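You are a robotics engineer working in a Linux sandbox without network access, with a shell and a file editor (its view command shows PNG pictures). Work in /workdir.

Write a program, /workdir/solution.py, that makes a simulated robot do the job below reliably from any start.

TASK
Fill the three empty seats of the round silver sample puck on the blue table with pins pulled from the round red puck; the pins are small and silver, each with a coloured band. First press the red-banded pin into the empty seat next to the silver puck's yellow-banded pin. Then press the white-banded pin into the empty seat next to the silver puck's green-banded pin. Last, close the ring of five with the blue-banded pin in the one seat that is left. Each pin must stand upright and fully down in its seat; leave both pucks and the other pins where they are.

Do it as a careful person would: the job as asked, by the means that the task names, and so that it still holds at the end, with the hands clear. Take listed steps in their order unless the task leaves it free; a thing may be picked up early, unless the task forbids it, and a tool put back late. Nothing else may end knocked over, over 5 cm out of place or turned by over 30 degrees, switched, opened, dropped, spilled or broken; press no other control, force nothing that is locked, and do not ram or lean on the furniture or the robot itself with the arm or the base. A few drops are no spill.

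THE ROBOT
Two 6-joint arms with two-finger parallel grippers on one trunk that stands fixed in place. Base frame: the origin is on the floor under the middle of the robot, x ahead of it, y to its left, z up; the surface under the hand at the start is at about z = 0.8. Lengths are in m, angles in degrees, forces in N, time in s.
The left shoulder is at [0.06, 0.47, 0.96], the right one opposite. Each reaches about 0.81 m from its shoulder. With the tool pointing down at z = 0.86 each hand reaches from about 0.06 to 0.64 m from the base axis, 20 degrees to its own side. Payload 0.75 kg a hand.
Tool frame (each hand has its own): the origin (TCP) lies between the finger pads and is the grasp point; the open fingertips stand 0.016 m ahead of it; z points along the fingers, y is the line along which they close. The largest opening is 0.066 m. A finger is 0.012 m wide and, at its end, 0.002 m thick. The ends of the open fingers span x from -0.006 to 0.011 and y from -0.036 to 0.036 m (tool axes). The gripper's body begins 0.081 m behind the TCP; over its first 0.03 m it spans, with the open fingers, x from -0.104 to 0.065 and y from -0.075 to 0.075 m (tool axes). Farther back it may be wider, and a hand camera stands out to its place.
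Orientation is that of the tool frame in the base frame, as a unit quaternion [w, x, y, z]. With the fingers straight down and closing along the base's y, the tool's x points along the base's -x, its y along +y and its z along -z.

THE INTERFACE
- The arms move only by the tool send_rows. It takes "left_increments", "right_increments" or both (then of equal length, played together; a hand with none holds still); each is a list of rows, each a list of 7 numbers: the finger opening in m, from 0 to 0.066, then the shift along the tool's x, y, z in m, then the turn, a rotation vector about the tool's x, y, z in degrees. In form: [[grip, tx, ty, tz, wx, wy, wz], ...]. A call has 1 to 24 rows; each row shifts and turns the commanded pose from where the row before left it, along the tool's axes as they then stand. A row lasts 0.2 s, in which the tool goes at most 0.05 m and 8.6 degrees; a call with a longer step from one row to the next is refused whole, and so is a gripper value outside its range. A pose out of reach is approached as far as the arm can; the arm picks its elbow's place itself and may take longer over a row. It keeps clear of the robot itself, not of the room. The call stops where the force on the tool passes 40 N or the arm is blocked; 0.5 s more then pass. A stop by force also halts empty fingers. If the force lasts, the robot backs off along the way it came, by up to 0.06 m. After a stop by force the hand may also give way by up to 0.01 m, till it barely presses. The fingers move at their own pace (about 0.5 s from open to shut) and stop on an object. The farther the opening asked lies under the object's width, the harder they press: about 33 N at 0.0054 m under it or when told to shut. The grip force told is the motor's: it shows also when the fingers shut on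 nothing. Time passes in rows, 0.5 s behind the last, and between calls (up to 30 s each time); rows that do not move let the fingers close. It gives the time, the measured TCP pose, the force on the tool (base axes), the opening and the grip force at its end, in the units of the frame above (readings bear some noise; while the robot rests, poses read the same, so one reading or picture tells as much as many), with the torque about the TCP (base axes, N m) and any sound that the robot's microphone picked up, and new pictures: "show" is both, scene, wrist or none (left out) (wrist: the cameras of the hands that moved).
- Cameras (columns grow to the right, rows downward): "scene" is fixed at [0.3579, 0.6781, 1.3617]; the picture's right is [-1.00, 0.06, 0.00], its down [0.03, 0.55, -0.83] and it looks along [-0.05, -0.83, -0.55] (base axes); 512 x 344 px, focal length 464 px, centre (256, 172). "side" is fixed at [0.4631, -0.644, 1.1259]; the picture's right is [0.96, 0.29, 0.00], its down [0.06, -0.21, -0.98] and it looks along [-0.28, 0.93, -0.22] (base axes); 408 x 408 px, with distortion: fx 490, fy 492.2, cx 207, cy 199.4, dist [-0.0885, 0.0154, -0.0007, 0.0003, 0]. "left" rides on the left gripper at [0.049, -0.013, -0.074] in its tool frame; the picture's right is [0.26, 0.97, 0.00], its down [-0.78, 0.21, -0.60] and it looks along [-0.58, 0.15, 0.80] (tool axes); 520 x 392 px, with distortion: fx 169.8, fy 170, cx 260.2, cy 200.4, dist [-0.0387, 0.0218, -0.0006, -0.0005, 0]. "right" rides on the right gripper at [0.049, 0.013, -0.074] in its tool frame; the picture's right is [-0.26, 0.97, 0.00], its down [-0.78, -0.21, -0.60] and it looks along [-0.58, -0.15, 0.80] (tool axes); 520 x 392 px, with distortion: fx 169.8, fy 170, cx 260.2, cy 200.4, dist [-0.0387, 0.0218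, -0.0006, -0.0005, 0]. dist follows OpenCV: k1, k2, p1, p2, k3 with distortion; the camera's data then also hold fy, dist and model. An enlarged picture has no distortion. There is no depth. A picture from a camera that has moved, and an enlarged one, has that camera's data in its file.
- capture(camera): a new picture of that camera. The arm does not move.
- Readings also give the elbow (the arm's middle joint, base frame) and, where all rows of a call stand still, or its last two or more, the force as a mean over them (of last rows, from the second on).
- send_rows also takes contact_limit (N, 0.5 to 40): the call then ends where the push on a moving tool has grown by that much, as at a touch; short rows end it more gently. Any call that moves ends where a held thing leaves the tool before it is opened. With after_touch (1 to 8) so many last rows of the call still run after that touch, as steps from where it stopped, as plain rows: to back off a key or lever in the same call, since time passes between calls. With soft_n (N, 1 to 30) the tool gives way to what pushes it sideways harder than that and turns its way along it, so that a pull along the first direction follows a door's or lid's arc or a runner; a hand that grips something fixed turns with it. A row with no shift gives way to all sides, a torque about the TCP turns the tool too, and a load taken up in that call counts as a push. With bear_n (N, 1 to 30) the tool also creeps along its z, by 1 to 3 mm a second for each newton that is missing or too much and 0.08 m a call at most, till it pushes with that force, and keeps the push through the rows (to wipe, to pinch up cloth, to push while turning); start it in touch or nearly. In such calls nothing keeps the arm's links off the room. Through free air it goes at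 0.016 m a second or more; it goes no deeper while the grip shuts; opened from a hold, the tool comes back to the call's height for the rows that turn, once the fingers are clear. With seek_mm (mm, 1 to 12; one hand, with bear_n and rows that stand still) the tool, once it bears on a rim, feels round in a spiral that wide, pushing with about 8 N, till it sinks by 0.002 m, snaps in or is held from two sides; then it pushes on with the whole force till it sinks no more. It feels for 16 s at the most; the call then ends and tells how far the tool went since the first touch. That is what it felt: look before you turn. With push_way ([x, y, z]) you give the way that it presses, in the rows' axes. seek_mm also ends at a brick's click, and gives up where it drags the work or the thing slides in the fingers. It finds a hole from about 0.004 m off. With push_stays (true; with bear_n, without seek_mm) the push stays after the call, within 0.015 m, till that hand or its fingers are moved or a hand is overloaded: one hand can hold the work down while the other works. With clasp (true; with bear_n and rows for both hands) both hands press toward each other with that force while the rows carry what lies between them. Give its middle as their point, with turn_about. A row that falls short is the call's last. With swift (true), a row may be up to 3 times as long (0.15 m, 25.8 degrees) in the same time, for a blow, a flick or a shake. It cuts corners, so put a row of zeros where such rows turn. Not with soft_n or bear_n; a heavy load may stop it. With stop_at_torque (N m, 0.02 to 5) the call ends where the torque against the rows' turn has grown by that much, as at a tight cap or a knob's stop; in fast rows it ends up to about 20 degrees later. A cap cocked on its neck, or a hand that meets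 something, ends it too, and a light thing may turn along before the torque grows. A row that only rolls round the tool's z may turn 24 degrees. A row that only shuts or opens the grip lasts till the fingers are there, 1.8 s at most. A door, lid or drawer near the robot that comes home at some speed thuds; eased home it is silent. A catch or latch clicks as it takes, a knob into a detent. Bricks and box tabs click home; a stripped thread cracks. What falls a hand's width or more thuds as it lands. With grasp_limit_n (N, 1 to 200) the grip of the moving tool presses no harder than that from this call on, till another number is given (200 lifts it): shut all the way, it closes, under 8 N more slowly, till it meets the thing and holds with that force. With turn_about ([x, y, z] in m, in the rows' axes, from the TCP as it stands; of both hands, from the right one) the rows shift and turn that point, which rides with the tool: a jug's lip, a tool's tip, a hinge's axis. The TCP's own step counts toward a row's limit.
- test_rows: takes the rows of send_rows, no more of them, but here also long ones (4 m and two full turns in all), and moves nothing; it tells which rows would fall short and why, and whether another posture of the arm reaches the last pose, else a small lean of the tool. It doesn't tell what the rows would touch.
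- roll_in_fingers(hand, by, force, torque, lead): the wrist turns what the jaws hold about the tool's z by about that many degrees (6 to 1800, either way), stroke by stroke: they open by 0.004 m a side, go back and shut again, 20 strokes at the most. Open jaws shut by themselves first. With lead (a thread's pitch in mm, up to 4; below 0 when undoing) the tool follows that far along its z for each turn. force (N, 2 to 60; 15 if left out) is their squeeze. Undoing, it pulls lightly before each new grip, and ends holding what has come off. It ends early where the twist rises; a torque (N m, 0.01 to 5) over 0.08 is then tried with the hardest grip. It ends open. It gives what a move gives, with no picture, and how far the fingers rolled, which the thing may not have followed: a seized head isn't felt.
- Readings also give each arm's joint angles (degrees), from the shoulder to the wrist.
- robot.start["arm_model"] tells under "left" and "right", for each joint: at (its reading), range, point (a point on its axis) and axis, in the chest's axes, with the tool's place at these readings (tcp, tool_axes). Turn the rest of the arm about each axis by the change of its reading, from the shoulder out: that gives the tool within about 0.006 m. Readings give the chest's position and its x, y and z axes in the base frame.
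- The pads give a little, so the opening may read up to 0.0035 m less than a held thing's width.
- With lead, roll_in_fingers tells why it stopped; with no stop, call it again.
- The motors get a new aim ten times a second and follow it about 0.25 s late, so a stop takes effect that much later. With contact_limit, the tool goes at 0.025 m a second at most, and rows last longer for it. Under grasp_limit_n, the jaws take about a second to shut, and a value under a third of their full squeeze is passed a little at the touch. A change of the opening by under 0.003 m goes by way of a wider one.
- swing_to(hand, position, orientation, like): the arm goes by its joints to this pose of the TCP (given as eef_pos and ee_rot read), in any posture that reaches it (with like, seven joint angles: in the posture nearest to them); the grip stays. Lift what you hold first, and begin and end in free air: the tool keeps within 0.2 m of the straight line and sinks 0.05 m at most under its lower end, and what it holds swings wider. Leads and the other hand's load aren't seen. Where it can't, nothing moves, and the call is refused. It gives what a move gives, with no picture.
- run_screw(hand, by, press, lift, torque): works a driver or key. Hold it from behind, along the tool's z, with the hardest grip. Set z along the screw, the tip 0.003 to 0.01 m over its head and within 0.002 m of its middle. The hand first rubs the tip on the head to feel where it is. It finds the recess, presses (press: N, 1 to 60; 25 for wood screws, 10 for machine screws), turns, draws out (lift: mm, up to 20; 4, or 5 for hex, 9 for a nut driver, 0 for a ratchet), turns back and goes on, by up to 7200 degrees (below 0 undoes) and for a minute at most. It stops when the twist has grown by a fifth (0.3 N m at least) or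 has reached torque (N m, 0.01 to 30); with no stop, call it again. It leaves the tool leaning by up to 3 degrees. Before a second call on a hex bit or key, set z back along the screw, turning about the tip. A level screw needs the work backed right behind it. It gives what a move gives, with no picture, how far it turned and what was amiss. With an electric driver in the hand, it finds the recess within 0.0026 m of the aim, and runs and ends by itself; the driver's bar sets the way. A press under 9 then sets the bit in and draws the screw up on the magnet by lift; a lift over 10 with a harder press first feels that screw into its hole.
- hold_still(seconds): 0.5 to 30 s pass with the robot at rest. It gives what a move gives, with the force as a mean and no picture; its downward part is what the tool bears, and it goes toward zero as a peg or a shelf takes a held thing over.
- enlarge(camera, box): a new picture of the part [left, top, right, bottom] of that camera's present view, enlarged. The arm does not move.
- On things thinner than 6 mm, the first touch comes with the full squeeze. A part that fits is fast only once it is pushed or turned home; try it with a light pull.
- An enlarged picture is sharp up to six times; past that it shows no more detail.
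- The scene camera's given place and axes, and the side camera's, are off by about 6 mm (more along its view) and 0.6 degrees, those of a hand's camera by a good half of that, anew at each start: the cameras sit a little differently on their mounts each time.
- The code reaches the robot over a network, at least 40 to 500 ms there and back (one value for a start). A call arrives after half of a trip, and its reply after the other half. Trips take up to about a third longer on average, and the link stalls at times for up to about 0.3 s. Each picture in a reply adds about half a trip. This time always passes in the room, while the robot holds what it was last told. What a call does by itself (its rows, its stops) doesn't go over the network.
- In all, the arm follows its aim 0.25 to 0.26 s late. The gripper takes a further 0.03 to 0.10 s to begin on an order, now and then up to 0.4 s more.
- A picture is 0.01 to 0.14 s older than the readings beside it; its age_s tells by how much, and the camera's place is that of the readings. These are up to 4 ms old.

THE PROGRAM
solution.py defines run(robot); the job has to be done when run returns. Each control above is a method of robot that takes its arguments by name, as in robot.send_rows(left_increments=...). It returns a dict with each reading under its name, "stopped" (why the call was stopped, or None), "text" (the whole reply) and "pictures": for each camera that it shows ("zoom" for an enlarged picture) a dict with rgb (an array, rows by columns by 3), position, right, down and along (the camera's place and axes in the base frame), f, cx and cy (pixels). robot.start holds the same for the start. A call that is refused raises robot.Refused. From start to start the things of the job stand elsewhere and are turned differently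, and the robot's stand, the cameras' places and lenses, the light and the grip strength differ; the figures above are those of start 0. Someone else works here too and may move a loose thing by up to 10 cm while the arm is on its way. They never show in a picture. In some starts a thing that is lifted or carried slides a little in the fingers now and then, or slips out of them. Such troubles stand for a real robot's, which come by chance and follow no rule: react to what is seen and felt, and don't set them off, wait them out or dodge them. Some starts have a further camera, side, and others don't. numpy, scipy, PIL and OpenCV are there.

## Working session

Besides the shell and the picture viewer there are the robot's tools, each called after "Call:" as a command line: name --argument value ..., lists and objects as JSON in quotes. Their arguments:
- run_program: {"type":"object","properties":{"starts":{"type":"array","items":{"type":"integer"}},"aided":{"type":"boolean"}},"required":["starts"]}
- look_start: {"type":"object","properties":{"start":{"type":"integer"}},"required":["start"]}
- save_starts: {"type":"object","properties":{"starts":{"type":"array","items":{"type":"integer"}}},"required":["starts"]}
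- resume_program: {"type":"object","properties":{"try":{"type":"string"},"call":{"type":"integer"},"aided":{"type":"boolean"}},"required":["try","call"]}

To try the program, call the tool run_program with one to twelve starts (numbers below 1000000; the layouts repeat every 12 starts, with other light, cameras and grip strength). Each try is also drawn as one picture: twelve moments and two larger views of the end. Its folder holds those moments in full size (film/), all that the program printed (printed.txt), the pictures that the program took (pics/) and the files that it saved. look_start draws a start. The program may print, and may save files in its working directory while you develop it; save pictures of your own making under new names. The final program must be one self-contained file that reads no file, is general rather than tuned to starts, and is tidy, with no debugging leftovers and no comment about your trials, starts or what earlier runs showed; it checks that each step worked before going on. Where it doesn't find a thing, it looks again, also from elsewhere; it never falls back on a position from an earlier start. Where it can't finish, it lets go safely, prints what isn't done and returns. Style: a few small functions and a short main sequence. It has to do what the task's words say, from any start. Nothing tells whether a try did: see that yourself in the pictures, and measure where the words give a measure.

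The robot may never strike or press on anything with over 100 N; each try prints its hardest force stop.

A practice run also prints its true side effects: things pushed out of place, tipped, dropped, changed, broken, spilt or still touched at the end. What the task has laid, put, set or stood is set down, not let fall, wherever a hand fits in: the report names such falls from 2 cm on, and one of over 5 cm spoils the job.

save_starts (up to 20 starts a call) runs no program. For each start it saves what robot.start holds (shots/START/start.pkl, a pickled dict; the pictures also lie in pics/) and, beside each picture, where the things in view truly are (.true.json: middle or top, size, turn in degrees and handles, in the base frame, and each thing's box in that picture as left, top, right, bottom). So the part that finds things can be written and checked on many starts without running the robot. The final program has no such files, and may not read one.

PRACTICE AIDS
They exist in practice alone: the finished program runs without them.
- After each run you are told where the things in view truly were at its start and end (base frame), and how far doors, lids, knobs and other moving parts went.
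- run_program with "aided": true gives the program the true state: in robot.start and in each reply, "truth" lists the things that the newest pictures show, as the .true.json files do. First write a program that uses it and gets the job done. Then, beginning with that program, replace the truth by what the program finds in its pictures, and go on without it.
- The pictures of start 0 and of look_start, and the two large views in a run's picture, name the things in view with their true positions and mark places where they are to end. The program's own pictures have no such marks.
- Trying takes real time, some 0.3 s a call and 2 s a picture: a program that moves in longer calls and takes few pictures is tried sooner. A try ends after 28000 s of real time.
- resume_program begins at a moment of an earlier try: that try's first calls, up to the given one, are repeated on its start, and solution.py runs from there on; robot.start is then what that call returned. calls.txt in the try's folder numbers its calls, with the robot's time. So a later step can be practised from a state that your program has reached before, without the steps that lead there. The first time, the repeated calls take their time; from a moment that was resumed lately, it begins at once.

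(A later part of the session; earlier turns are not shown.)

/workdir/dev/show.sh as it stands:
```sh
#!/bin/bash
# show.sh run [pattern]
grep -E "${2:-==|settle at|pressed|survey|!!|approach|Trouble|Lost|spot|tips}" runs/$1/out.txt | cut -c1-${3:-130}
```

Call:
run_program --starts '[4]' --aided true

```text
start 4: the program ran to its end; ended at 317 s after 150 calls; force stops 0; side effects: none; picture: runs/014_start4/film.png
truly, at the start (base frame, m): red sample pin middle [0.435, 0.046, 0.831], turned -90.0 degrees; seat of the silver sample puck top [0.4, 0.173, 0.822], turned 26.0 degrees; white sample pin middle [0.415, 0.061, 0.831], turned -90.0 degrees; seat of the silver sample puck top [0.435, 0.154, 0.822], turned 26.0 degrees; blue sample pin middle [0.455, 0.061, 0.831], turned -90.0 degrees; seat of the silver sample puck top [0.411, 0.151, 0.822], turned 26.0 degrees; yellow sample pin middle [0.418, 0.19, 0.831], turned 26.0 degrees; green sample pin middle [0.44, 0.178, 0.831], turned 26.0 degrees; yellow sample pin middle [0.423, 0.084, 0.831], turned -90.0 degrees; silver sample puck middle [0.421, 0.169, 0.812], turned 26.0 degrees; red sample puck middle [0.435, 0.067, 0.812], turned -90.0 degrees; green sample pin middle [0.447, 0.084, 0.831], turned -90.0 degrees
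truly, at the end (base frame, m): red sample pin middle [0.399, 0.167, 0.831], turned -72.0 degrees; seat of the silver sample puck top [0.399, 0.168, 0.822], turned 27.0 degrees; white sample pin middle [0.435, 0.149, 0.831], turned -78.0 degrees; seat of the silver sample puck top [0.434, 0.149, 0.822], turned 27.0 degrees; blue sample pin middle [0.411, 0.146, 0.831], turned -80.0 degrees; seat of the silver sample puck top [0.41, 0.146, 0.822], turned 27.0 degrees; yellow sample pin middle [0.416, 0.185, 0.831], turned 27.0 degrees; green sample pin middle [0.438, 0.174, 0.831], turned 27.0 degrees; silver sample puck middle [0.42, 0.164, 0.812], turned 27.0 degrees; yellow sample pin middle [0.419, 0.085, 0.831], turned -84.0 degrees; green sample pin middle [0.444, 0.088, 0.831], turned -84.0 degrees; red sample puck middle [0.433, 0.069, 0.812], turned -84.0 degrees; table top drawer middle [0.486, 0.425, 0.646], slid to 0.0 (shut 0.0, open 0.34); x-ray lamp middle [0.614, -0.55, 0.885], turned -90.0 degrees; left shutter lamp middle [0.652, -0.473, 0.885], turned -90.0 degrees; right shutter lamp middle [0.599, -0.626, 0.885], turned -90.0 degrees
truly, parts that move: table top drawer slides from 0 (shut) to 340 (open) mm: 0 at the start, 0 to 0 on the way, 0 at the end; x-ray start button slides from 0 (shut) to 3 (open) mm: -0 at the start, -0 to -0 on the way, -0 at the end; x-ray off button slides from 0 (shut) to 3 (open) mm: -0 at the start, -0 to -0 on the way, -0 at the end; left shutter button slides from 0 (shut) to 3 (open) mm: -0 at the start, -0 to -0 on the way, -0 at the end; right shutter button slides from 0 (shut) to 3 (open) mm: -0 at the start, -0 to -0 on the way, -0 at the end
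```

```bash
cd /workdir && dev/show.sh 014_start4 "==|settle at|pressed|survey|!!|approach|Trouble|Lost|pin q" 150
```

```text
 10   survey silver ['green', 'yellow', None, None, None] [420.99 164.07 817.66] lean 2.5
 13   survey red ['blue', 'green', 'yellow', 'white', 'red'] [433.85  63.23 817.02] lean 2.5
 13 == red left tilt 21 cost 0.1
 13   approach red 4 cost 0.0 clr 8.0 el 79 w 42 sw 0
 17   settle at [-0.24  0.47 20.78] miss 4.95 
 19   settle at [ 3.47  1.43 11.39] miss 1.19 
 21   settle at [0.72 0.25 4.26] miss 0.36 
 23   settle at [0.37 0.2  0.11] miss 0.39 dipped
 25     pin q 0.59 [ 0.57  0.08  0.81 -0.16  1.79] corner at [-1.99 -0.18  2.95] gap 0.0096
 27     pin q 0.57 [ 0.23 -0.04 -0.23 -0.52  0.12] corner at [-2.23 -0.17  3.18] gap 0.0096
 32     pin q 0.58 [-0.57 -0.01 -1.13  0.64 -1.  ] corner at [-1.58 -0.12  4.34] gap 0.0096
 32   survey silver ['green', 'yellow', None, None, None] [421.56 164.45 817.46] lean 2.5
 32   approach silver 2 cost 0.1 clr 8.6 el 111 w 28 sw 0
 35     pin q 0.58 [ 0.24  0.05 -0.27 -0.1   0.1 ] corner at [-1.82 -0.18  4.6 ] gap 0.0096
 38     pin q 0.56 [ 0.05 -0.   -0.07  0.06 -0.  ] corner at [-1.87 -0.17  4.67] gap 0.0096
 38   settle at [-0.34  0.6  23.93] miss 6.24 
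 40     pin q 0.60 [ 0.08 -0.01 -0.09  0.06  0.2 ] corner at [-1.97 -0.15  4.76] gap 0.0096
 40   settle at [0.79 0.33 9.51] miss 1.40 
 42     pin q 0.59 [ 0.08 -0.   -0.09  0.01 -0.22] corner at [-2.03 -0.15  4.85] gap 0.0096
 42   settle at [2.24 0.09 6.16] miss 1.04 
 44     pin q 0.59 [-0.05  0.01  0.06  0.03  0.04] corner at [-1.99 -0.16  4.79] gap 0.0096
 44   settle at [1.02 0.2  5.93] miss 0.14 
 46     pin q 0.58 [-0.    0.01 -0.26  0.19 -0.67] corner at [-1.93 -0.15  5.07] gap 0.0095
 46   settle at [-0.21  0.28  0.22] miss 0.53 dipped
 48     pin q 0.59 [ 0.38  0.07  0.41 -0.12 -1.06] corner at [-2.22 -0.23  4.7 ] gap 0.0096
 48   pressed [ 0.88 -0.1  -0.33]
 55   survey silver ['green', 'yellow', 'red', None, None] [422.05 163.08 818.18] lean 2.5
 58   survey red ['blue', 'green', 'yellow', 'white', None] [433.05  62.68 817.55] lean 2.8
 58 == white left tilt 21 cost 0.2
 58   approach red 3 cost 0.0 clr 4.1 el 87 w 38 sw 0
 62   settle at [ 0.2   0.51 20.74] miss 4.60 
 64   settle at [1.57 0.93 9.47] miss 1.00 
 66   settle at [2.4  0.28 5.71] miss 0.93 
 68   settle at [1.92 0.89 0.02] miss 2.11 dipped
 70   settle at [0.77 0.66 3.28] miss 0.54 
 72   settle at [0.58 0.91 0.  ] miss 1.08 dipped
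 74     pin q 0.50 [-0.41  0.82  0.37 -0.25  1.54] corner at [-0.48 -0.17  3.09] gap 0.0092
 76     pin q 0.55 [ 0.07  0.06 -0.07 -0.01 -0.16] corner at [-0.53 -0.23  3.16] gap 0.0092
 81     pin q 0.55 [ 0.06 -0.1  -0.09 -0.72  0.08] corner at [-0.6  -0.17  3.24] gap 0.0092
 81   survey silver ['green', 'yellow', 'red', None, None] [421.94 163.75 818.06] lean 2.6
 81   approach silver 4 cost 0.0 clr 4.0 el 102 w 31 sw 0
 84     pin q 0.56 [ 0.05  0.03 -0.07  0.14  0.13] corner at [-0.66 -0.19  3.31] gap 0.0092
 87     pin q 0.54 [-0.04 -0.06  0.04  0.01 -0.25] corner at [-0.6  -0.13  3.27] gap 0.0092
 87   settle at [-0.01  0.8  22.84] miss 5.29 
 89     pin q 0.56 [ 0.12  0.06  0.01  0.88 -0.76] corner at [-0.68 -0.13  3.27] gap 0.0092
 89   settle at [ 2.82  1.1  10.6 ] miss 0.93 
 91     pin q 0.55 [ 0.06  0.1   0.18  0.62 -0.47] corner at [-0.72 -0.19  3.1 ] gap 0.0092
 91   settle at [0.22 1.74 6.31] miss 1.87 
 93     pin q 0.55 [-0.03 -0.    0.09 -0.08 -0.06] corner at [-0.68 -0.2   3.02] gap 0.0092
 93   settle at [ 0.24 -0.34  5.83] miss 0.93 
 95     pin q 0.55 [-0.13 -0.02  0.04  0.12  0.2 ] corner at [-0.56 -0.18  2.97] gap 0.0092
 95   settle at [0.95 0.18 5.06] miss 0.16 
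 97     pin q 0.55 [-0.48  0.08  0.16  0.36  0.34] corner at [-0.1  -0.24  2.81] gap 0.0092
 97   settle at [-1.16  0.89  0.11] miss 1.09 dipped
 99     pin q 0.50 [ 0.17 -0.05  0.23 -0.09 -0.85] corner at [-0.24 -0.19  2.59] gap 0.0092
 99   pressed [0.11 0.66 0.1 ]
106   survey silver ['green', 'yellow', 'red', None, 'white'] [423.15 162.11 818.35] lean 2.5
109   survey red ['blue', 'green', 'yellow', None, None] [433.35  63.13 818.16] lean 2.8
109 == blue left tilt 21 cost 0.0
109   approach red 0 cost 0.0 clr 7.9 el 79 w 42 sw 0
113   settle at [-0.7   2.7  21.24] miss 5.78 
115   settle at [1.5  0.63 8.57] miss 0.67 
117   settle at [0.59 0.29 4.05] miss 0.46 
119   settle at [ 1.03  0.87 -0.09] miss 1.37 dipped
121     pin q 0.53 [ 0.41  0.32 -0.08 -1.04  0.22] corner at [-0.47 -0.12  3.09] gap 0.0093
123     pin q 0.54 [ 0.16  0.04 -0.24  0.05  0.44] corner at [-0.65 -0.15  3.32] gap 0.0093
128     pin q 0.59 [ 0.05 -0.02 -0.08 -0.36  0.13] corner at [-0.71 -0.15  3.4 ] gap 0.0093
128   survey silver ['green', 'yellow', 'red', None, 'white'] [423.22 162.94 817.89] lean 2.6
128   approach silver 3 cost 0.0 clr 8.7 el 106 w 29 sw 0
131     pin q 0.59 [ 0.    0.03  0.01  0.24 -0.07] corner at [-0.71 -0.16  3.39] gap 0.0093
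134     pin q 0.57 [ 0.06  0.01 -0.03  0.21 -0.18] corner at [-0.76 -0.16  3.42] gap 0.0093
134   settle at [ 0.77  1.   23.69] miss 4.73 
136     pin q 0.59 [-0.09 -0.05  0.26  0.19 -0.8 ] corner at [-0.62 -0.09  3.17] gap 0.0093
136   settle at [ 2.74  1.3  12.7 ] miss 0.98 
138     pin q 0.61 [ 0.01  0.05 -0.09 -0.08  0.32] corner at [-0.65 -0.14  3.26] gap 0.0093
138   settle at [0.78 0.11 4.89] miss 0.03 
140     pin q 0.60 [-0.12 -0.04  0.09 -0.28  0.05] corner at [-0.53 -0.12  3.17] gap 0.0093
140   settle at [-0.89  0.41 -0.03] miss 0.53 dipped
142     pin q 0.62 [ 0.15  0.05 -0.11  0.11 -0.05] corner at [-0.68 -0.16  3.28] gap 0.0093
142   pressed [ 0.76  0.16 -0.31]
149   survey silver ['green', 'yellow', 'red', 'blue', 'white'] [420.22 159.18 818.13] lean 2.4
```

Call:
run_program --starts '[0,2,3,5,6,8,9,10,11,19]' --aided true

```text
start 0: the program ran to its end; ended at 420 s after 166 calls; force stops 0; side effects: none; picture: runs/015_start0/film.png
truly, at the start (base frame, m): red sample pin middle [0.37, -0.071, 0.831], turned -90.0 degrees; seat of the silver sample puck top [0.456, 0.213, 0.822], turned -90.0 degrees; white sample pin middle [0.35, -0.056, 0.831], turned -90.0 degrees; seat of the silver sample puck top [0.424, 0.19, 0.822], turned -90.0 degrees; blue sample pin middle [0.39, -0.056, 0.831], turned -90.0 degrees; seat of the silver sample puck top [0.432, 0.213, 0.822], turned -90.0 degrees; yellow sample pin middle [0.358, -0.033, 0.831], turned -90.0 degrees; green sample pin middle [0.382, -0.033, 0.831], turned -90.0 degrees; red sample puck middle [0.37, -0.05, 0.812], turned -90.0 degrees; green sample pin middle [0.444, 0.175, 0.831], turned -90.0 degrees; yellow sample pin middle [0.464, 0.19, 0.831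], turned -90.0 degrees; silver sample puck middle [0.444, 0.196, 0.812], turned -90.0 degrees; tool head middle [0.655, -0.204, 0.825], turned 147.0 degrees
truly, at the end (base frame, m): red sample pin middle [0.452, 0.208, 0.831], turned -59.0 degrees; seat of the silver sample puck top [0.452, 0.209, 0.822], turned -88.0 degrees; white sample pin middle [0.421, 0.184, 0.831], turned -60.0 degrees; seat of the silver sample puck top [0.42, 0.185, 0.822], turned -88.0 degrees; blue sample pin middle [0.428, 0.209, 0.831], turned -62.0 degrees; seat of the silver sample puck top [0.427, 0.209, 0.822], turned -88.0 degrees; green sample pin middle [0.441, 0.171, 0.831], turned -88.0 degrees; yellow sample pin middle [0.46, 0.186, 0.831], turned -88.0 degrees; silver sample puck middle [0.44, 0.192, 0.812], turned -88.0 degrees; green sample pin middle [0.381, -0.032, 0.831], turned -85.0 degrees; yellow sample pin middle [0.356, -0.034, 0.831], turned -85.0 degrees; red sample puck middle [0.37, -0.05, 0.812], turned -85.0 degrees; x-ray lamp middle [0.614, -0.5, 0.885], turned -90.0 degrees; right shutter lamp middle [0.599, -0.576, 0.885], turned -90.0 degrees; table top drawer middle [0.486, 0.475, 0.646], slid to 0.0 (shut 0.0, open 0.34); left shutter lamp middle [0.652, -0.423, 0.885], turned -90.0 degrees
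truly, parts that move: yellow cable tag turns from -70 (shut) to 70 (open) degrees: 0 at the start, 0 to 0 on the way, 0 at the end; x-ray start button slides from 0 (shut) to 3 (open) mm: -0 at the start, -0 to -0 on the way, -0 at the end; x-ray off button slides from 0 (shut) to 3 (open) mm: -0 at the start, -0 to -0 on the way, -0 at the end; left shutter button slides from 0 (shut) to 3 (open) mm: -0 at the start, -0 to -0 on the way, -0 at the end; table top drawer slides from 0 (shut) to 340 (open) mm: 0 at the start, 0 to 0 on the way, 0 at the end; scan button slides from 0 (shut) to 3 (open) mm: -0 at the start, -0 to -0 on the way, -0 at the end; right shutter button slides from 0 (shut) to 3 (open) mm: -0 at the start, -0 to -0 on the way, -0 at the end

start 2: the program ran to its end; ended at 364 s after 178 calls; force stops 0; side effects: none; picture: runs/015_start2/film.png
truly, at the start (base frame, m): red sample pin middle [0.385, -0.163, 0.831], turned -90.0 degrees; seat of the silver sample puck top [0.401, 0.146, 0.822], turned -127.0 degrees; white sample pin middle [0.365, -0.149, 0.831], turned -90.0 degrees; seat of the silver sample puck top [0.361, 0.147, 0.822], turned -127.0 degrees; blue sample pin middle [0.405, -0.149, 0.831], turned -90.0 degrees; seat of the silver sample puck top [0.381, 0.161, 0.822], turned -127.0 degrees; yellow sample pin middle [0.373, -0.125, 0.831], turned -90.0 degrees; green sample pin middle [0.397, -0.125, 0.831], turned -90.0 degrees; red sample puck middle [0.385, -0.142, 0.812], turned -90.0 degrees; green sample pin middle [0.368, 0.123, 0.831], turned -127.0 degrees; yellow sample pin middle [0.393, 0.123, 0.831], turned -127.0 degrees; silver sample puck middle [0.381, 0.14, 0.812],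 turned -127.0 degrees; tool head middle [0.605, -0.254, 0.825], turned 147.0 degrees; scan button middle [0.738, -0.15, 0.863], slid to -0.0 (shut 0.0, open 0.003); right shutter button middle [0.738, -0.06, 0.863], slid to -0.0 (shut 0.0, open 0.003)
truly, at the end (base frame, m): red sample pin middle [0.4, 0.147, 0.831], turned -84.0 degrees; seat of the silver sample puck top [0.401, 0.146, 0.822], turned -127.0 degrees; white sample pin middle [0.361, 0.147, 0.831], turned -119.0 degrees; seat of the silver sample puck top [0.361, 0.147, 0.822], turned -127.0 degrees; blue sample pin middle [0.381, 0.162, 0.831], turned -114.0 degrees; seat of the silver sample puck top [0.381, 0.161, 0.822], turned -127.0 degrees; green sample pin middle [0.368, 0.123, 0.831], turned -127.0 degrees; yellow sample pin middle [0.393, 0.123, 0.831], turned -127.0 degrees; silver sample puck middle [0.381, 0.14, 0.812], turned -127.0 degrees; yellow sample pin middle [0.37, -0.126, 0.831], turned -86.0 degrees; green sample pin middle [0.395, -0.125, 0.831], turned -86.0 degrees; red sample puck middle [0.384, -0.142, 0.812], turned -86.0 degrees; left shutter button middle [0.738, 0.03, 0.863], slid to -0.0 (shut 0.0, open 0.003); x-ray off button middle [0.738, 0.12, 0.863], slid to -0.0 (shut 0.0, open 0.003); right shutter button middle [0.738, -0.06, 0.863], slid to -0.0 (shut 0.0, open 0.003); x-ray start button middle [0.738, 0.21, 0.863], slid to -0.0 (shut 0.0, open 0.003)
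truly, parts that move: scan button slides from 0 (shut) to 3 (open) mm: -0 at the start, -0 to -0 on the way, -0 at the end; right shutter button slides from 0 (shut) to 3 (open) mm: -0 at the start, -0 to -0 on the way, -0 at the end; x-ray off button slides from 0 (shut) to 3 (open) mm: -0 at the start, -0 to -0 on the way, -0 at the end; left shutter button slides from 0 (shut) to 3 (open) mm: -0 at the start, -0 to -0 on the way, -0 at the end; x-ray start button slides from 0 (shut) to 3 (open) mm: -0 at the start, -0 to -0 on the way, -0 at the end; table top drawer slides from 0 (shut) to 340 (open) mm: 0 at the start, 0 to 0 on the way, 0 at the end

start 3: the program ran to its end; ended at 243 s after 112 calls; force stops 0; side effects: none; picture: runs/015_start3/film.png
truly, at the start (base frame, m): red sample pin middle [0.385, -0.32, 0.831], turned -90.0 degrees; seat of the silver sample puck top [0.532, -0.059, 0.822], turned -94.0 degrees; white sample pin middle [0.365, -0.306, 0.831], turned -90.0 degrees; seat of the silver sample puck top [0.498, -0.08, 0.822], turned -94.0 degrees; blue sample pin middle [0.405, -0.306, 0.831], turned -90.0 degrees; seat of the silver sample puck top [0.507, -0.057, 0.822], turned -94.0 degrees; yellow sample pin middle [0.373, -0.282, 0.831], turned -90.0 degrees; green sample pin middle [0.397, -0.282, 0.831], turned -90.0 degrees; red sample puck middle [0.385, -0.299, 0.812], turned -90.0 degrees; green sample pin middle [0.516, -0.096, 0.831], turned -94.0 degrees; silver sample puck middle [0.518, -0.075, 0.812], turned -94.0 degrees; yellow sample pin middle [0.537, -0.083, 0.831], turned -94.0 degrees; spray bottle trigger middle [0.397, 0.054, 0.661], turned to -0.0 degrees (shut 0.0, open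 20.0); tool head middle [0.605, -0.304, 0.825], turned 147.0 degrees; left shutter lamp middle [0.602, -0.523, 0.885], turned -90.0 degrees; x-ray lamp middle [0.563, -0.6, 0.885], turned -90.0 degrees
truly, at the end (base frame, m): red sample pin middle [0.531, -0.059, 0.831], turned -84.0 degrees; seat of the silver sample puck top [0.532, -0.058, 0.822], turned -94.0 degrees; white sample pin middle [0.499, -0.079, 0.831], turned -78.0 degrees; seat of the silver sample puck top [0.498, -0.08, 0.822], turned -94.0 degrees; blue sample pin middle [0.406, -0.305, 0.831], turned -90.0 degrees; seat of the silver sample puck top [0.507, -0.057, 0.822], turned -94.0 degrees; yellow sample pin middle [0.538, -0.082, 0.831], turned -94.0 degrees; green sample pin middle [0.517, -0.096, 0.831], turned -94.0 degrees; silver sample puck middle [0.518, -0.075, 0.812], turned -94.0 degrees; tool head middle [0.605, -0.304, 0.825], turned 147.0 degrees; right shutter button middle [0.738, -0.11, 0.863], slid to -0.0 (shut 0.0, open 0.003); left shutter button middle [0.738, -0.02, 0.863], slid to -0.0 (shut 0.0, open 0.003); scan button middle [0.738, -0.2, 0.863], slid to -0.0 (shut 0.0, open 0.003); green sample pin middle [0.398, -0.282, 0.831], turned -90.0 degrees; x-ray off button middle [0.738, 0.07, 0.863], slid to -0.0 (shut 0.0, open 0.003); yellow sample pin middle [0.373, -0.282, 0.831], turned -90.0 degrees
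truly, parts that move: spray bottle trigger turns from 0 (shut) to 20 (open) degrees: -0 at the start, -0 to -0 on the way, -0 at the end; left mirror knob turns from -150 (shut) to 150 (open) degrees: 0 at the start, 0 to 0 on the way, 0 at the end; right shutter button slides from 0 (shut) to 3 (open) mm: -0 at the start, -0 to -0 on the way, -0 at the end; left shutter button slides from 0 (shut) to 3 (open) mm: -0 at the start, -0 to -0 on the way, -0 at the end; scan button slides from 0 (shut) to 3 (open) mm: -0 at the start, -0 to -0 on the way, -0 at the end; x-ray off button slides from 0 (shut) to 3 (open) mm: -0 at the start, -0 to -0 on the way, -0 at the end; cold stream switch turns from 0 (shut) to 90 (open) degrees: 90 at the start, 90 to 90 on the way, 90 at the end
EXC <run_path>.Trouble: the silver puck's yellow and green pins are not seen

start 5: the program ran to its end; ended at 330 s after 154 calls; force stops 0; side effects: none; picture: runs/015_start5/film.png
truly, at the start (base frame, m): red sample pin middle [0.485, 0.033, 0.831], turned -90.0 degrees; seat of the silver sample puck top [0.483, 0.245, 0.822], turned 100.0 degrees; white sample pin middle [0.465, 0.047, 0.831], turned -90.0 degrees; seat of the silver sample puck top [0.511, 0.274, 0.822], turned 100.0 degrees; blue sample pin middle [0.505, 0.047, 0.831], turned -90.0 degrees; seat of the silver sample puck top [0.507, 0.249, 0.822], turned 100.0 degrees; yellow sample pin middle [0.471, 0.267, 0.831], turned 100.0 degrees; green sample pin middle [0.489, 0.285, 0.831], turned 100.0 degrees; right shutter lamp middle [0.649, -0.626, 0.885], turned -90.0 degrees; silver sample puck middle [0.492, 0.264, 0.812], turned 100.0 degrees; x-ray lamp middle [0.663, -0.55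, 0.885], turned -90.0 degrees; spot lamp lead middle [0.649, -0.741, 0.883]; round disc middle [0.479, -0.968, 1.023], turned -90.0 degrees; ring lid middle [0.479, -0.968, 1.005], turned -90.0 degrees; small spot lamp middle [0.698, -0.766, 0.943], turned -90.0 degrees; yellow sample pin middle [0.473, 0.071, 0.831], turned -90.0 degrees
truly, at the end (base frame, m): red sample pin middle [0.484, 0.247, 0.831], turned -69.0 degrees; seat of the silver sample puck top [0.483, 0.247, 0.822], turned 100.0 degrees; white sample pin middle [0.511, 0.275, 0.831], turned -54.0 degrees; seat of the silver sample puck top [0.511, 0.276, 0.822], turned 100.0 degrees; blue sample pin middle [0.508, 0.251, 0.831], turned -71.0 degrees; seat of the silver sample puck top [0.507, 0.251, 0.822], turned 100.0 degrees; yellow sample pin middle [0.472, 0.269, 0.831], turned 100.0 degrees; green sample pin middle [0.489, 0.287, 0.831], turned 100.0 degrees; silver sample puck middle [0.492, 0.266, 0.812], turned 100.0 degrees; yellow sample pin middle [0.472, 0.071, 0.831], turned -88.0 degrees; green sample pin middle [0.497, 0.072, 0.831], turned -88.0 degrees; red sample puck middle [0.485, 0.055, 0.812], turned -88.0 degrees; table top drawer middle [0.536, 0.425, 0.646], slid to 0.0 (shut 0.0, open 0.34); x-ray lamp middle [0.663, -0.55, 0.885], turned -90.0 degrees; x-ray start button middle [0.838, 0.21, 0.863], slid to -0.0 (shut 0.0, open 0.003)
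truly, parts that move: table top drawer slides from 0 (shut) to 340 (open) mm: 0 at the start, 0 to 0 on the way, 0 at the end; x-ray start button slides from 0 (shut) to 3 (open) mm: -0 at the start, -0 to -0 on the way, -0 at the end; right shutter button slides from 0 (shut) to 3 (open) mm: -0 at the start, -0 to -0 on the way, -0 at the end; scan button slides from 0 (shut) to 3 (open) mm: -0 at the start, -0 to -0 on the way, -0 at the end

start 6: the program ran to its end; ended at 318 s after 150 calls; force stops 0; side effects: none; picture: runs/015_start6/film.png
truly, at the start (base frame, m): red sample pin middle [0.385, -0.207, 0.831], turned -90.0 degrees; seat of the silver sample puck top [0.415, -0.028, 0.822], turned 81.0 degrees; white sample pin middle [0.365, -0.193, 0.831], turned -90.0 degrees; seat of the silver sample puck top [0.451, -0.01, 0.822], turned 81.0 degrees; blue sample pin middle [0.405, -0.193, 0.831], turned -90.0 degrees; seat of the silver sample puck top [0.44, -0.032, 0.822], turned 81.0 degrees; yellow sample pin middle [0.411, -0.004, 0.831], turned 81.0 degrees; green sample pin middle [0.433, 0.008, 0.831], turned 81.0 degrees; silver sample puck middle [0.43, -0.013, 0.812], turned 81.0 degrees; yellow sample pin middle [0.373, -0.169, 0.831], turned -90.0 degrees; green sample pin middle [0.397, -0.169, 0.831], turned -90.0 degrees; red sample puck middle [0.385, -0.186, 0.812], turned -90.0 degrees; tool head middle [0.605, -0.304, 0.825], turned 147.0 degrees; left shutter lamp middle [0.602, -0.523, 0.885], turned -90.0 degrees; x-ray off button middle [0.738, 0.07, 0.863], slid to -0.0 (shut 0.0, open 0.003); left shutter button middle [0.738, -0.02, 0.863], slid to -0.0 (shut 0.0, open 0.003)
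truly, at the end (base frame, m): red sample pin middle [0.417, -0.027, 0.831], turned -71.0 degrees; seat of the silver sample puck top [0.417, -0.027, 0.822], turned 82.0 degrees; white sample pin middle [0.452, -0.008, 0.831], turned -67.0 degrees; seat of the silver sample puck top [0.452, -0.009, 0.822], turned 82.0 degrees; blue sample pin middle [0.442, -0.03, 0.831], turned -59.0 degrees; seat of the silver sample puck top [0.441, -0.031, 0.822], turned 82.0 degrees; yellow sample pin middle [0.412, -0.003, 0.831], turned 82.0 degrees; yellow sample pin middle [0.372, -0.168, 0.831], turned -88.0 degrees; green sample pin middle [0.397, -0.167, 0.831], turned -88.0 degrees; green sample pin middle [0.434, 0.009, 0.831], turned 82.0 degrees; silver sample puck middle [0.431, -0.012, 0.812], turned 82.0 degrees; red sample puck middle [0.385, -0.185, 0.812], turned -88.0 degrees; tool head middle [0.605, -0.304, 0.825], turned 147.0 degrees; right shutter button middle [0.738, -0.11, 0.863], slid to -0.0 (shut 0.0, open 0.003); left shutter button middle [0.738, -0.02, 0.863], slid to -0.0 (shut 0.0, open 0.003); scan button middle [0.738, -0.2, 0.863], slid to -0.0 (shut 0.0, open 0.003)
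truly, parts that move: x-ray off button slides from 0 (shut) to 3 (open) mm: -0 at the start, -0 to -0 on the way, -0 at the end; left shutter button slides from 0 (shut) to 3 (open) mm: -0 at the start, -0 to -0 on the way, -0 at the end; scan button slides from 0 (shut) to 3 (open) mm: -0 at the start, -0 to -0 on the way, -0 at the end; right shutter button slides from 0 (shut) to 3 (open) mm: -0 at the start, -0 to -0 on the way, -0 at the end

start 8: the program ran to its end; ended at 364 s after 163 calls; force stops 1, the hardest at 40 N; side effects: none; picture: runs/015_start8/film.png
truly, at the start (base frame, m): red sample pin middle [0.485, -0.165, 0.831], turned -90.0 degrees; seat of the silver sample puck top [0.5, 0.045, 0.822], turned 66.0 degrees; white sample pin middle [0.465, -0.151, 0.831], turned -90.0 degrees; seat of the silver sample puck top [0.539, 0.054, 0.822], turned 66.0 degrees; blue sample pin middle [0.505, -0.151, 0.831], turned -90.0 degrees; seat of the silver sample puck top [0.523, 0.035, 0.822], turned 66.0 degrees; yellow sample pin middle [0.502, 0.07, 0.831], turned 66.0 degrees; green sample pin middle [0.526, 0.075, 0.831], turned 66.0 degrees; silver sample puck middle [0.518, 0.056, 0.812], turned 66.0 degrees; yellow sample pin middle [0.473, -0.127, 0.831], turned -90.0 degrees; green sample pin middle [0.497, -0.127, 0.831], turned -90.0 degrees; red sample puck middle [0.485, -0.144, 0.812], turned -90.0 degrees
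truly, at the end (base frame, m): red sample pin middle [0.499, 0.044, 0.831], turned -106.0 degrees; seat of the silver sample puck top [0.499, 0.043, 0.822], turned 66.0 degrees; white sample pin middle [0.537, 0.052, 0.831], turned -60.0 degrees; seat of the silver sample puck top [0.538, 0.051, 0.822], turned 66.0 degrees; blue sample pin middle [0.521, 0.034, 0.831], turned -58.0 degrees; seat of the silver sample puck top [0.521, 0.033, 0.822], turned 66.0 degrees; yellow sample pin middle [0.502, 0.068, 0.831], turned 66.0 degrees; green sample pin middle [0.526, 0.073, 0.831], turned 66.0 degrees; silver sample puck middle [0.517, 0.054, 0.812], turned 66.0 degrees; yellow sample pin middle [0.473, -0.128, 0.831], turned -89.0 degrees; green sample pin middle [0.497, -0.128, 0.831], turned -89.0 degrees; red sample puck middle [0.485, -0.145, 0.812], turned -89.0 degrees; tool head middle [0.705, -0.204, 0.825], turned 147.0 degrees; right shutter button middle [0.838, -0.01, 0.863], slid to -0.0 (shut 0.0, open 0.003); scan button middle [0.838, -0.1, 0.863], slid to -0.0 (shut 0.0, open 0.003); left shutter button middle [0.838, 0.08, 0.863], slid to -0.0 (shut 0.0, open 0.003)
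truly, parts that move: right shutter button slides from 0 (shut) to 3 (open) mm: -0 at the start, -0 to -0 on the way, -0 at the end; left shutter button slides from 0 (shut) to 3 (open) mm: -0 at the start, -0 to -0 on the way, -0 at the end; scan button slides from 0 (shut) to 3 (open) mm: -0 at the start, -0 to -0 on the way, -0 at the end; x-ray off button slides from 0 (shut) to 3 (open) mm: -0 at the start, -0 to -0 on the way, -0 at the end

start 9: the program ran to its end; ended at 320 s after 150 calls; force stops 0; side effects: none; picture: runs/015_start9/film.png
truly, at the start (base frame, m): red sample pin middle [0.385, -0.301, 0.831], turned -90.0 degrees; seat of the silver sample puck top [0.451, -0.194, 0.822], turned -174.0 degrees; white sample pin middle [0.365, -0.286, 0.831], turned -90.0 degrees; seat of the silver sample puck top [0.424, -0.164, 0.822], turned -174.0 degrees; blue sample pin middle [0.405, -0.286, 0.831], turned -90.0 degrees; seat of the silver sample puck top [0.449, -0.169, 0.822], turned -174.0 degrees; green sample pin middle [0.412, -0.185, 0.831], turned -174.0 degrees; silver sample puck middle [0.433, -0.183, 0.812], turned -174.0 degrees; yellow sample pin middle [0.429, -0.204, 0.831], turned -174.0 degrees; yellow sample pin middle [0.373, -0.263, 0.831], turned -90.0 degrees; green sample pin middle [0.397, -0.263, 0.831], turned -90.0 degrees; red sample puck middle [0.385, -0.28, 0.812], turned -90.0 degrees; x-ray lamp middle [0.564, -0.55, 0.885], turned -90.0 degrees; left shutter lamp middle [0.602, -0.473, 0.885], turned -90.0 degrees; tool head middle [0.605, -0.254, 0.825], turned 147.0 degrees; right shutter lamp middle [0.549, -0.626, 0.885], turned -90.0 degrees
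truly, at the end (base frame, m): red sample pin middle [0.452, -0.193, 0.831], turned -84.0 degrees; seat of the silver sample puck top [0.452, -0.194, 0.822], turned -174.0 degrees; white sample pin middle [0.426, -0.164, 0.831], turned -81.0 degrees; seat of the silver sample puck top [0.425, -0.164, 0.822], turned -174.0 degrees; blue sample pin middle [0.449, -0.169, 0.831], turned -79.0 degrees; seat of the silver sample puck top [0.449, -0.169, 0.822], turned -174.0 degrees; yellow sample pin middle [0.37, -0.266, 0.831], turned -87.0 degrees; green sample pin middle [0.395, -0.264, 0.831], turned -87.0 degrees; green sample pin middle [0.413, -0.185, 0.831], turned -174.0 degrees; yellow sample pin middle [0.429, -0.204, 0.831], turned -174.0 degrees; red sample puck middle [0.383, -0.282, 0.812], turned -87.0 degrees; silver sample puck middle [0.434, -0.183, 0.812], turned -174.0 degrees; tool head middle [0.605, -0.254, 0.825], turned 147.0 degrees; left shutter lamp middle [0.602, -0.473, 0.885], turned -90.0 degrees; x-ray lamp middle [0.564, -0.55, 0.885], turned -90.0 degrees; scan button middle [0.738, -0.15, 0.863], slid to -0.0 (shut 0.0, open 0.003)
truly, parts that move: scan button slides from 0 (shut) to 3 (open) mm: -0 at the start, -0 to -0 on the way, -0 at the end; right shutter button slides from 0 (shut) to 3 (open) mm: -0 at the start, -0 to -0 on the way, -0 at the end

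start 10: the program ran to its end; ended at 299 s after 138 calls; force stops 0; side effects: none; picture: runs/015_start10/film.png
truly, at the start (base frame, m): red sample pin middle [0.457, -0.121, 0.831], turned -90.0 degrees; seat of the silver sample puck top [0.397, 0.057, 0.822], turned 126.0 degrees; white sample pin middle [0.437, -0.107, 0.831], turned -90.0 degrees; seat of the silver sample puck top [0.409, 0.095, 0.822], turned 126.0 degrees; blue sample pin middle [0.477, -0.107, 0.831], turned -90.0 degrees; seat of the silver sample puck top [0.417, 0.071, 0.822], turned 126.0 degrees; green sample pin middle [0.385, 0.095, 0.831], turned 126.0 degrees; yellow sample pin middle [0.377, 0.071, 0.831], turned 126.0 degrees; silver sample puck middle [0.397, 0.078, 0.812], turned 126.0 degrees; yellow sample pin middle [0.445, -0.083, 0.831], turned -90.0 degrees; green sample pin middle [0.469, -0.083, 0.831], turned -90.0 degrees; red sample puck middle [0.457, -0.1, 0.812], turned -90.0 degrees; tool head middle [0.605, -0.254, 0.825], turned 147.0 degrees; x-ray off button middle [0.738, 0.12, 0.863], slid to -0.0 (shut 0.0, open 0.003); x-ray start button middle [0.738, 0.21, 0.863], slid to -0.0 (shut 0.0, open 0.003); left shutter button middle [0.738, 0.03, 0.863], slid to -0.0 (shut 0.0, open 0.003)
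truly, at the end (base frame, m): red sample pin middle [0.399, 0.058, 0.831], turned -74.0 degrees; seat of the silver sample puck top [0.399, 0.057, 0.822], turned 127.0 degrees; white sample pin middle [0.411, 0.095, 0.831], turned -55.0 degrees; seat of the silver sample puck top [0.41, 0.095, 0.822], turned 127.0 degrees; blue sample pin middle [0.419, 0.073, 0.831], turned -73.0 degrees; seat of the silver sample puck top [0.418, 0.072, 0.822], turned 127.0 degrees; yellow sample pin middle [0.378, 0.071, 0.831], turned 127.0 degrees; green sample pin middle [0.386, 0.095, 0.831], turned 127.0 degrees; silver sample puck middle [0.398, 0.078, 0.812], turned 127.0 degrees; yellow sample pin middle [0.441, -0.085, 0.831], turned -85.0 degrees; green sample pin middle [0.465, -0.083, 0.831], turned -85.0 degrees; red sample puck middle [0.455, -0.101, 0.812], turned -85.0 degrees; tool head middle [0.605, -0.254, 0.825], turned 147.0 degrees; left shutter button middle [0.738, 0.03, 0.863], slid to -0.0 (shut 0.0, open 0.003); right shutter button middle [0.738, -0.06, 0.863], slid to -0.0 (shut 0.0, open 0.003); x-ray off button middle [0.738, 0.12, 0.863], slid to -0.0 (shut 0.0, open 0.003)
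truly, parts that move: x-ray off button slides from 0 (shut) to 3 (open) mm: -0 at the start, -0 to -0 on the way, -0 at the end; x-ray start button slides from 0 (shut) to 3 (open) mm: -0 at the start, -0 to -0 on the way, -0 at the end; left shutter button slides from 0 (shut) to 3 (open) mm: -0 at the start, -0 to -0 on the way, -0 at the end; right shutter button slides from 0 (shut) to 3 (open) mm: -0 at the start, -0 to -0 on the way, -0 at the end; scan button slides from 0 (shut) to 3 (open) mm: -0 at the start, -0 to -0 on the way, -0 at the end

start 11: the program ran to its end; ended at 304 s after 146 calls; force stops 0; side effects: none; picture: runs/015_start11/film.png
truly, at the start (base frame, m): red sample pin middle [0.435, -0.001, 0.831], turned -90.0 degrees; seat of the silver sample puck top [0.443, 0.224, 0.822], turned 22.0 degrees; white sample pin middle [0.415, 0.014, 0.831], turned -90.0 degrees; seat of the silver sample puck top [0.477, 0.203, 0.822], turned 22.0 degrees; blue sample pin middle [0.455, 0.014, 0.831], turned -90.0 degrees; seat of the silver sample puck top [0.452, 0.201, 0.822], turned 22.0 degrees; yellow sample pin middle [0.423, 0.037, 0.831], turned -90.0 degrees; red sample puck middle [0.435, 0.02, 0.812], turned -90.0 degrees; green sample pin middle [0.447, 0.037, 0.831], turned -90.0 degrees; yellow sample pin middle [0.461, 0.24, 0.831], turned 22.0 degrees; green sample pin middle [0.482, 0.227, 0.831], turned 22.0 degrees; silver sample puck middle [0.463, 0.219, 0.812], turned 22.0 degrees; tool head middle [0.655, -0.204, 0.825], turned 147.0 degrees
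truly, at the end (base frame, m): red sample pin middle [0.444, 0.222, 0.831], turned -72.0 degrees; seat of the silver sample puck top [0.444, 0.222, 0.822], turned 17.0 degrees; white sample pin middle [0.476, 0.199, 0.831], turned -73.0 degrees; seat of the silver sample puck top [0.476, 0.198, 0.822], turned 17.0 degrees; blue sample pin middle [0.452, 0.199, 0.831], turned -64.0 degrees; seat of the silver sample puck top [0.451, 0.199, 0.822], turned 17.0 degrees; yellow sample pin middle [0.464, 0.237, 0.831], turned 17.0 degrees; green sample pin middle [0.484, 0.222, 0.831], turned 18.0 degrees; silver sample puck middle [0.464, 0.216, 0.812], turned 17.0 degrees; yellow sample pin middle [0.421, 0.037, 0.831], turned -88.0 degrees; green sample pin middle [0.446, 0.038, 0.831], turned -88.0 degrees; red sample puck middle [0.434, 0.02, 0.812], turned -88.0 degrees; x-ray lamp middle [0.614, -0.5, 0.885], turned -90.0 degrees; table top drawer middle [0.486, 0.475, 0.646], slid to 0.0 (shut 0.0, open 0.34); right shutter lamp middle [0.599, -0.576, 0.885], turned -90.0 degrees; left shutter lamp middle [0.652, -0.423, 0.885], turned -90.0 degrees
truly, parts that move: yellow cable tag turns from -70 (shut) to 70 (open) degrees: 0 at the start, 0 to 0 on the way, 0 at the end; table top drawer slides from 0 (shut) to 340 (open) mm: 0 at the start, 0 to 0 on the way, 0 at the end; x-ray start button slides from 0 (shut) to 3 (open) mm: -0 at the start, -0 to -0 on the way, -0 at the end; x-ray off button slides from 0 (shut) to 3 (open) mm: -0 at the start, -0 to -0 on the way, -0 at the end; left shutter button slides from 0 (shut) to 3 (open) mm: -0 at the start, -0 to -0 on the way, -0 at the end; right shutter button slides from 0 (shut) to 3 (open) mm: -0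 at the start, -0 to -0 on the way, -0 at the end; scan button slides from 0 (shut) to 3 (open) mm: -0 at the start, -0 to -0 on the way, -0 at the end

start 19: the program ran to its end; ended at 365 s after 179 calls; force stops 1, the hardest at 40 N; side effects: none; picture: runs/015_start19/film.png
truly, at the start (base frame, m): red sample pin middle [0.613, -0.171, 0.831], turned -90.0 degrees; seat of the silver sample puck top [0.52, 0.098, 0.822], turned -10.0 degrees; white sample pin middle [0.593, -0.157, 0.831], turned -90.0 degrees; seat of the silver sample puck top [0.537, 0.062, 0.822], turned -10.0 degrees; blue sample pin middle [0.633, -0.157, 0.831], turned -90.0 degrees; seat of the silver sample puck top [0.515, 0.074, 0.822], turned -10.0 degrees; yellow sample pin middle [0.601, -0.133, 0.831], turned -90.0 degrees; red sample puck middle [0.613, -0.15, 0.812], turned -90.0 degrees; green sample pin middle [0.625, -0.133, 0.831], turned -90.0 degrees; yellow sample pin middle [0.544, 0.101, 0.831], turned -10.0 degrees; silver sample puck middle [0.534, 0.083, 0.812], turned -10.0 degrees; green sample pin middle [0.555, 0.079, 0.831], turned -10.0 degrees; tool head middle [0.705, -0.304, 0.825], turned 147.0 degrees
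truly, at the end (base frame, m): red sample pin middle [0.52, 0.098, 0.831], turned -97.0 degrees; seat of the silver sample puck top [0.52, 0.099, 0.822], turned -11.0 degrees; white sample pin middle [0.538, 0.062, 0.831], turned -58.0 degrees; seat of the silver sample puck top [0.537, 0.063, 0.822], turned -11.0 degrees; blue sample pin middle [0.516, 0.074, 0.831], turned -46.0 degrees; seat of the silver sample puck top [0.515, 0.074, 0.822], turned -11.0 degrees; green sample pin middle [0.555, 0.079, 0.831], turned -11.0 degrees; silver sample puck middle [0.534, 0.083, 0.812], turned -11.0 degrees; yellow sample pin middle [0.544, 0.102, 0.831], turned -11.0 degrees; yellow sample pin middle [0.6, -0.135, 0.831], turned -90.0 degrees; green sample pin middle [0.625, -0.135, 0.831], turned -90.0 degrees; red sample puck middle [0.612, -0.152, 0.812], turned -90.0 degrees; left shutter button middle [0.838, -0.02, 0.863], slid to -0.0 (shut 0.0, open 0.003); x-ray off button middle [0.838, 0.07, 0.863], slid to -0.0 (shut 0.0, open 0.003); tool head middle [0.705, -0.304, 0.825], turned 147.0 degrees; right shutter button middle [0.838, -0.11, 0.863], slid to -0.0 (shut 0.0, open 0.003)
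truly, parts that move: left shutter button slides from 0 (shut) to 3 (open) mm: -0 at the start, -0 to -0 on the way, -0 at the end; x-ray off button slides from 0 (shut) to 3 (open) mm: -0 at the start, -0 to -0 on the way, -0 at the end; right shutter button slides from 0 (shut) to 3 (open) mm: -0 at the start, -0 to -0 on the way, -0 at the end; x-ray start button slides from 0 (shut) to 3 (open) mm: -0 at the start, -0 to -0 on the way, -0 at the end; scan button slides from 0 (shut) to 3 (open) mm: -0 at the start, -0 to -0 on the way, -0 at the end; voltage dial turns from 0 (shut) to 270 (open) degrees: 270 at the start, 270 to 270 on the way, 270 at the end
```

```bash
cd /workdir && grep -v "dq " runs/015_start3/out.txt | tail -32 | cut -c1-170; for r in 8 19; do echo --- $r; grep -B6 -A6 '!!' runs/015_start$r/out.txt | cut -c1-330; done
```

```text
 97   settle at [ 0.99 -0.15  5.94] miss 0.52 
 99     pin q 0.59 [ 0.04 -0.03 -0.02 -0.2  -0.3 ] corner at [-2.08  0.05  2.66] gap 0.0093
 99     fit silver q 0.63 [-0.13 -0.01 -0.08 -0.06  0.07  0.01]
 99   settle at [ 0.57 -0.68  4.49] miss 0.85 dipped
101     pin q 0.57 [ 0.03 -0.01  0.02  0.   -0.23] corner at [-2.1   0.06  2.65] gap 0.0093
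101     fit silver q 0.63 [ 0.37  0.28  0.2   0.02 -0.02  0.06]
101   settle at [0.21 0.1  4.92] miss 0.28 
103     pin q 0.50 [-0.01 -0.1  -0.01 -0.78  0.08] corner at [-2.09  0.13  2.66] gap 0.0093
103     fit silver q 0.66 [ 0.48 -0.1   0.31  0.15 -0.11 -0.21]
103   settle at [-1.31 -0.36  0.45] miss 1.01 dipped
105     pin q 0.52 [ 0.01  0.04 -0.01  0.28  0.09] corner at [-2.1   0.1   2.66] gap 0.0093
105     fit silver q 0.66 [-0.26 -0.15  0.17 -0.01  0.04 -0.14]
105   pressed [-0.85 -0.82  0.3 ]
111     fit silver q 0.57 [ 0.95  0.86 -0.58 -1.44  0.4  -0.37]
112     fit silver q 0.61 [-0.42  0.17 -1.07  0.35 -0.21 -0.16]
112     seat 0 None q 0.42 [133.5  113.18  74.09] [-0.59 -0.16 -0.01  0.2  -0.3 ]
112     seat 1 red q 0.59 [192.69  63.26  58.46] [-0.23 -0.66 -0.   -0.1   0.05]
112     seat 2 None q 0.18 [188.68 188.36 194.73] [-1.28 -3.26 -0.12  2.76 -1.53]
112     seat 3 white q 0.55 [254.66 254.56 254.53] [ 0.59  0.4   0.05 -1.42  1.52]
112     seat 4 green q 0.56 [ 80.8  149.79  98.35] [-0.02 -0.06  0.03 -0.37  0.44]
112   survey silver [None, 'red', None, 'white', 'green'] [512.13 -82.35 823.24] lean 5.0
112 Traceback (most recent call last):
  File "solution.py", line 800, in run
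    try: _run(Spy(robot))
         ~~~~^^^^^^^^^^^^
  File "solution.py", line 780, in run
    if silver.bands[target(silver, colour)] == colour:
                    ~~~~~~^^^^^^^^^^^^^^^^
  File "solution.py", line 748, in target
    raise Trouble("the silver puck's yellow and green pins are not seen")
<run_path>.Trouble: the silver puck's yellow and green pins are not seen

--- 8
128     seat 1 green q 0.60 [ 48.63 112.2   64.22] [-0.03 -0.04  0.02  0.48 -0.22]
128     seat 2 yellow q 0.65 [204.09 162.41  43.48] [-0.04 -0.1   0.02  0.17 -0.09]
128     seat 3 red q 0.65 [193.98  65.38  59.63] [0.99 0.07 0.06 0.39 0.03]
128     seat 4 None q 0.18 [142.75 143.81 149.61] [-2.52 -2.1  -0.14  1.87 -2.63]
128   survey silver ['white', 'green', 'yellow', 'red', None] [516.83  49.59 815.85] lean 3.0
128   approach silver 4 cost 0.3 clr 4.7 el 52 w 39 sw 0
129    !! send_rows stopped in row 3 (right hand): the force on the tool passed its limit at 40 N (the readings are from after the stop); the commanded pose is now the measured one ['time: 295.4', "right joints allow a turn about the tool's z of: [170.0, -170.0]", 'stops so far: 1, the hardest at 40 N', 'stopped in row 3 (right 
129       dq [-1.45 -4.18 10.71 -0.41 -7.65  0.9 ] miss [ 1.15  2.43 -7.51  0.33  5.97 -0.79] sag [ 0.02 -0.31 -0.55  0.19  0.63 -0.17] [0.16 1.32 0.25 0.24 0.28 0.18] 0.68
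130       dq [-1.15 -2.43  7.51 -0.33 -5.97  0.79] miss [ 0.17  0.48 -1.37  0.32  1.17 -0.44] sag [ 0.02 -0.31 -0.55  0.19  0.63 -0.17] [0.16 1.32 0.25 0.24 0.28 0.18] 0.68
132     pin q 0.60 [-0.01  0.   -0.03  0.17  0.34] corner at [0.59 0.03 2.96] gap 0.0095
132     fit silver q 0.64 [-0.66  1.22  0.02  0.06 -0.05  0.23]
132   coarse [ 0.54  1.37 37.77  0.21  0.7   0.44]
133       dq [-0.05 -0.    2.96 -0.78 -3.64  0.87] miss [ 0.01  0.17 -0.58  0.09  0.65 -0.32] sag [-0.05 -0.5  -0.28  0.06  0.35  0.  ] [0.18 1.47 0.31 0.25 0.33 0.2 ] 0.68
--- 19
156     seat 1 yellow q 0.59 [202.28 152.32  32.56] [-0.07 -0.01  0.02  0.72 -0.3 ]
156     seat 2 red q 0.65 [196.02  57.04  42.67] [ 0.54 -0.13  0.03 -0.11  0.32]
156     seat 3 None q 0.21 [145.38 137.25 129.5 ] [-2.61 -1.52 -0.14  1.93 -2.49]
156     seat 4 white q 0.48 [177.32 162.52 144.67] [ 0.13  0.57  0.03 -0.72 -0.03]
156   survey silver ['green', 'yellow', 'red', None, 'white'] [530.96  90.31 827.69] lean 6.7
156   approach silver 3 cost 0.5 clr 9.0 el 52 w 26 sw 0
157    !! send_rows stopped in row 4 (right hand): the force on the tool passed its limit at 40 N (the readings are from after the stop); the commanded pose is now the measured one ['time: 318.9', "right joints allow a turn about the tool's z of: [170.0, -180.0]", 'stops so far: 1, the hardest at 40 N', 'stopped in row 4 (right 
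157       dq [ 0.56 -6.2  15.92 -3.29 -9.81  4.04] miss [ -0.57   4.75 -13.81   2.66   9.01  -3.52] sag [ 0.05 -0.92  0.97 -0.63 -0.49  0.53] [0.15 0.99 0.28 0.33 0.09 0.25] 0.71
158       dq [ 0.57 -4.75 13.81 -2.66 -9.01  3.52] miss [ 0.   -0.34  0.9  -1.11 -0.7   0.98] sag [ 0.05 -0.92  0.97 -0.63 -0.49  0.53] [0.15 0.99 0.28 0.33 0.09 0.25] 0.71
160     pin q 0.54 [ 0.04  0.02 -0.07  0.28  0.29] corner at [0.53 0.25 3.28] gap 0.0088
160     fit silver q 0.60 [-4.83  4.14  2.17  0.27  0.15  1.13]
160   coarse [-0.91 -6.97 32.53 -0.39  0.31 -0.25]
161       dq [ 0.43  0.92  0.13 -0.23 -1.31  0.7 ] miss [ 0.06 -0.74  0.65 -0.97 -0.33  0.81] sag [ 0.05 -0.79  0.69 -0.35 -0.22  0.26] [0.15 0.88 0.23 0.3  0.03 0.23] 0.71
```

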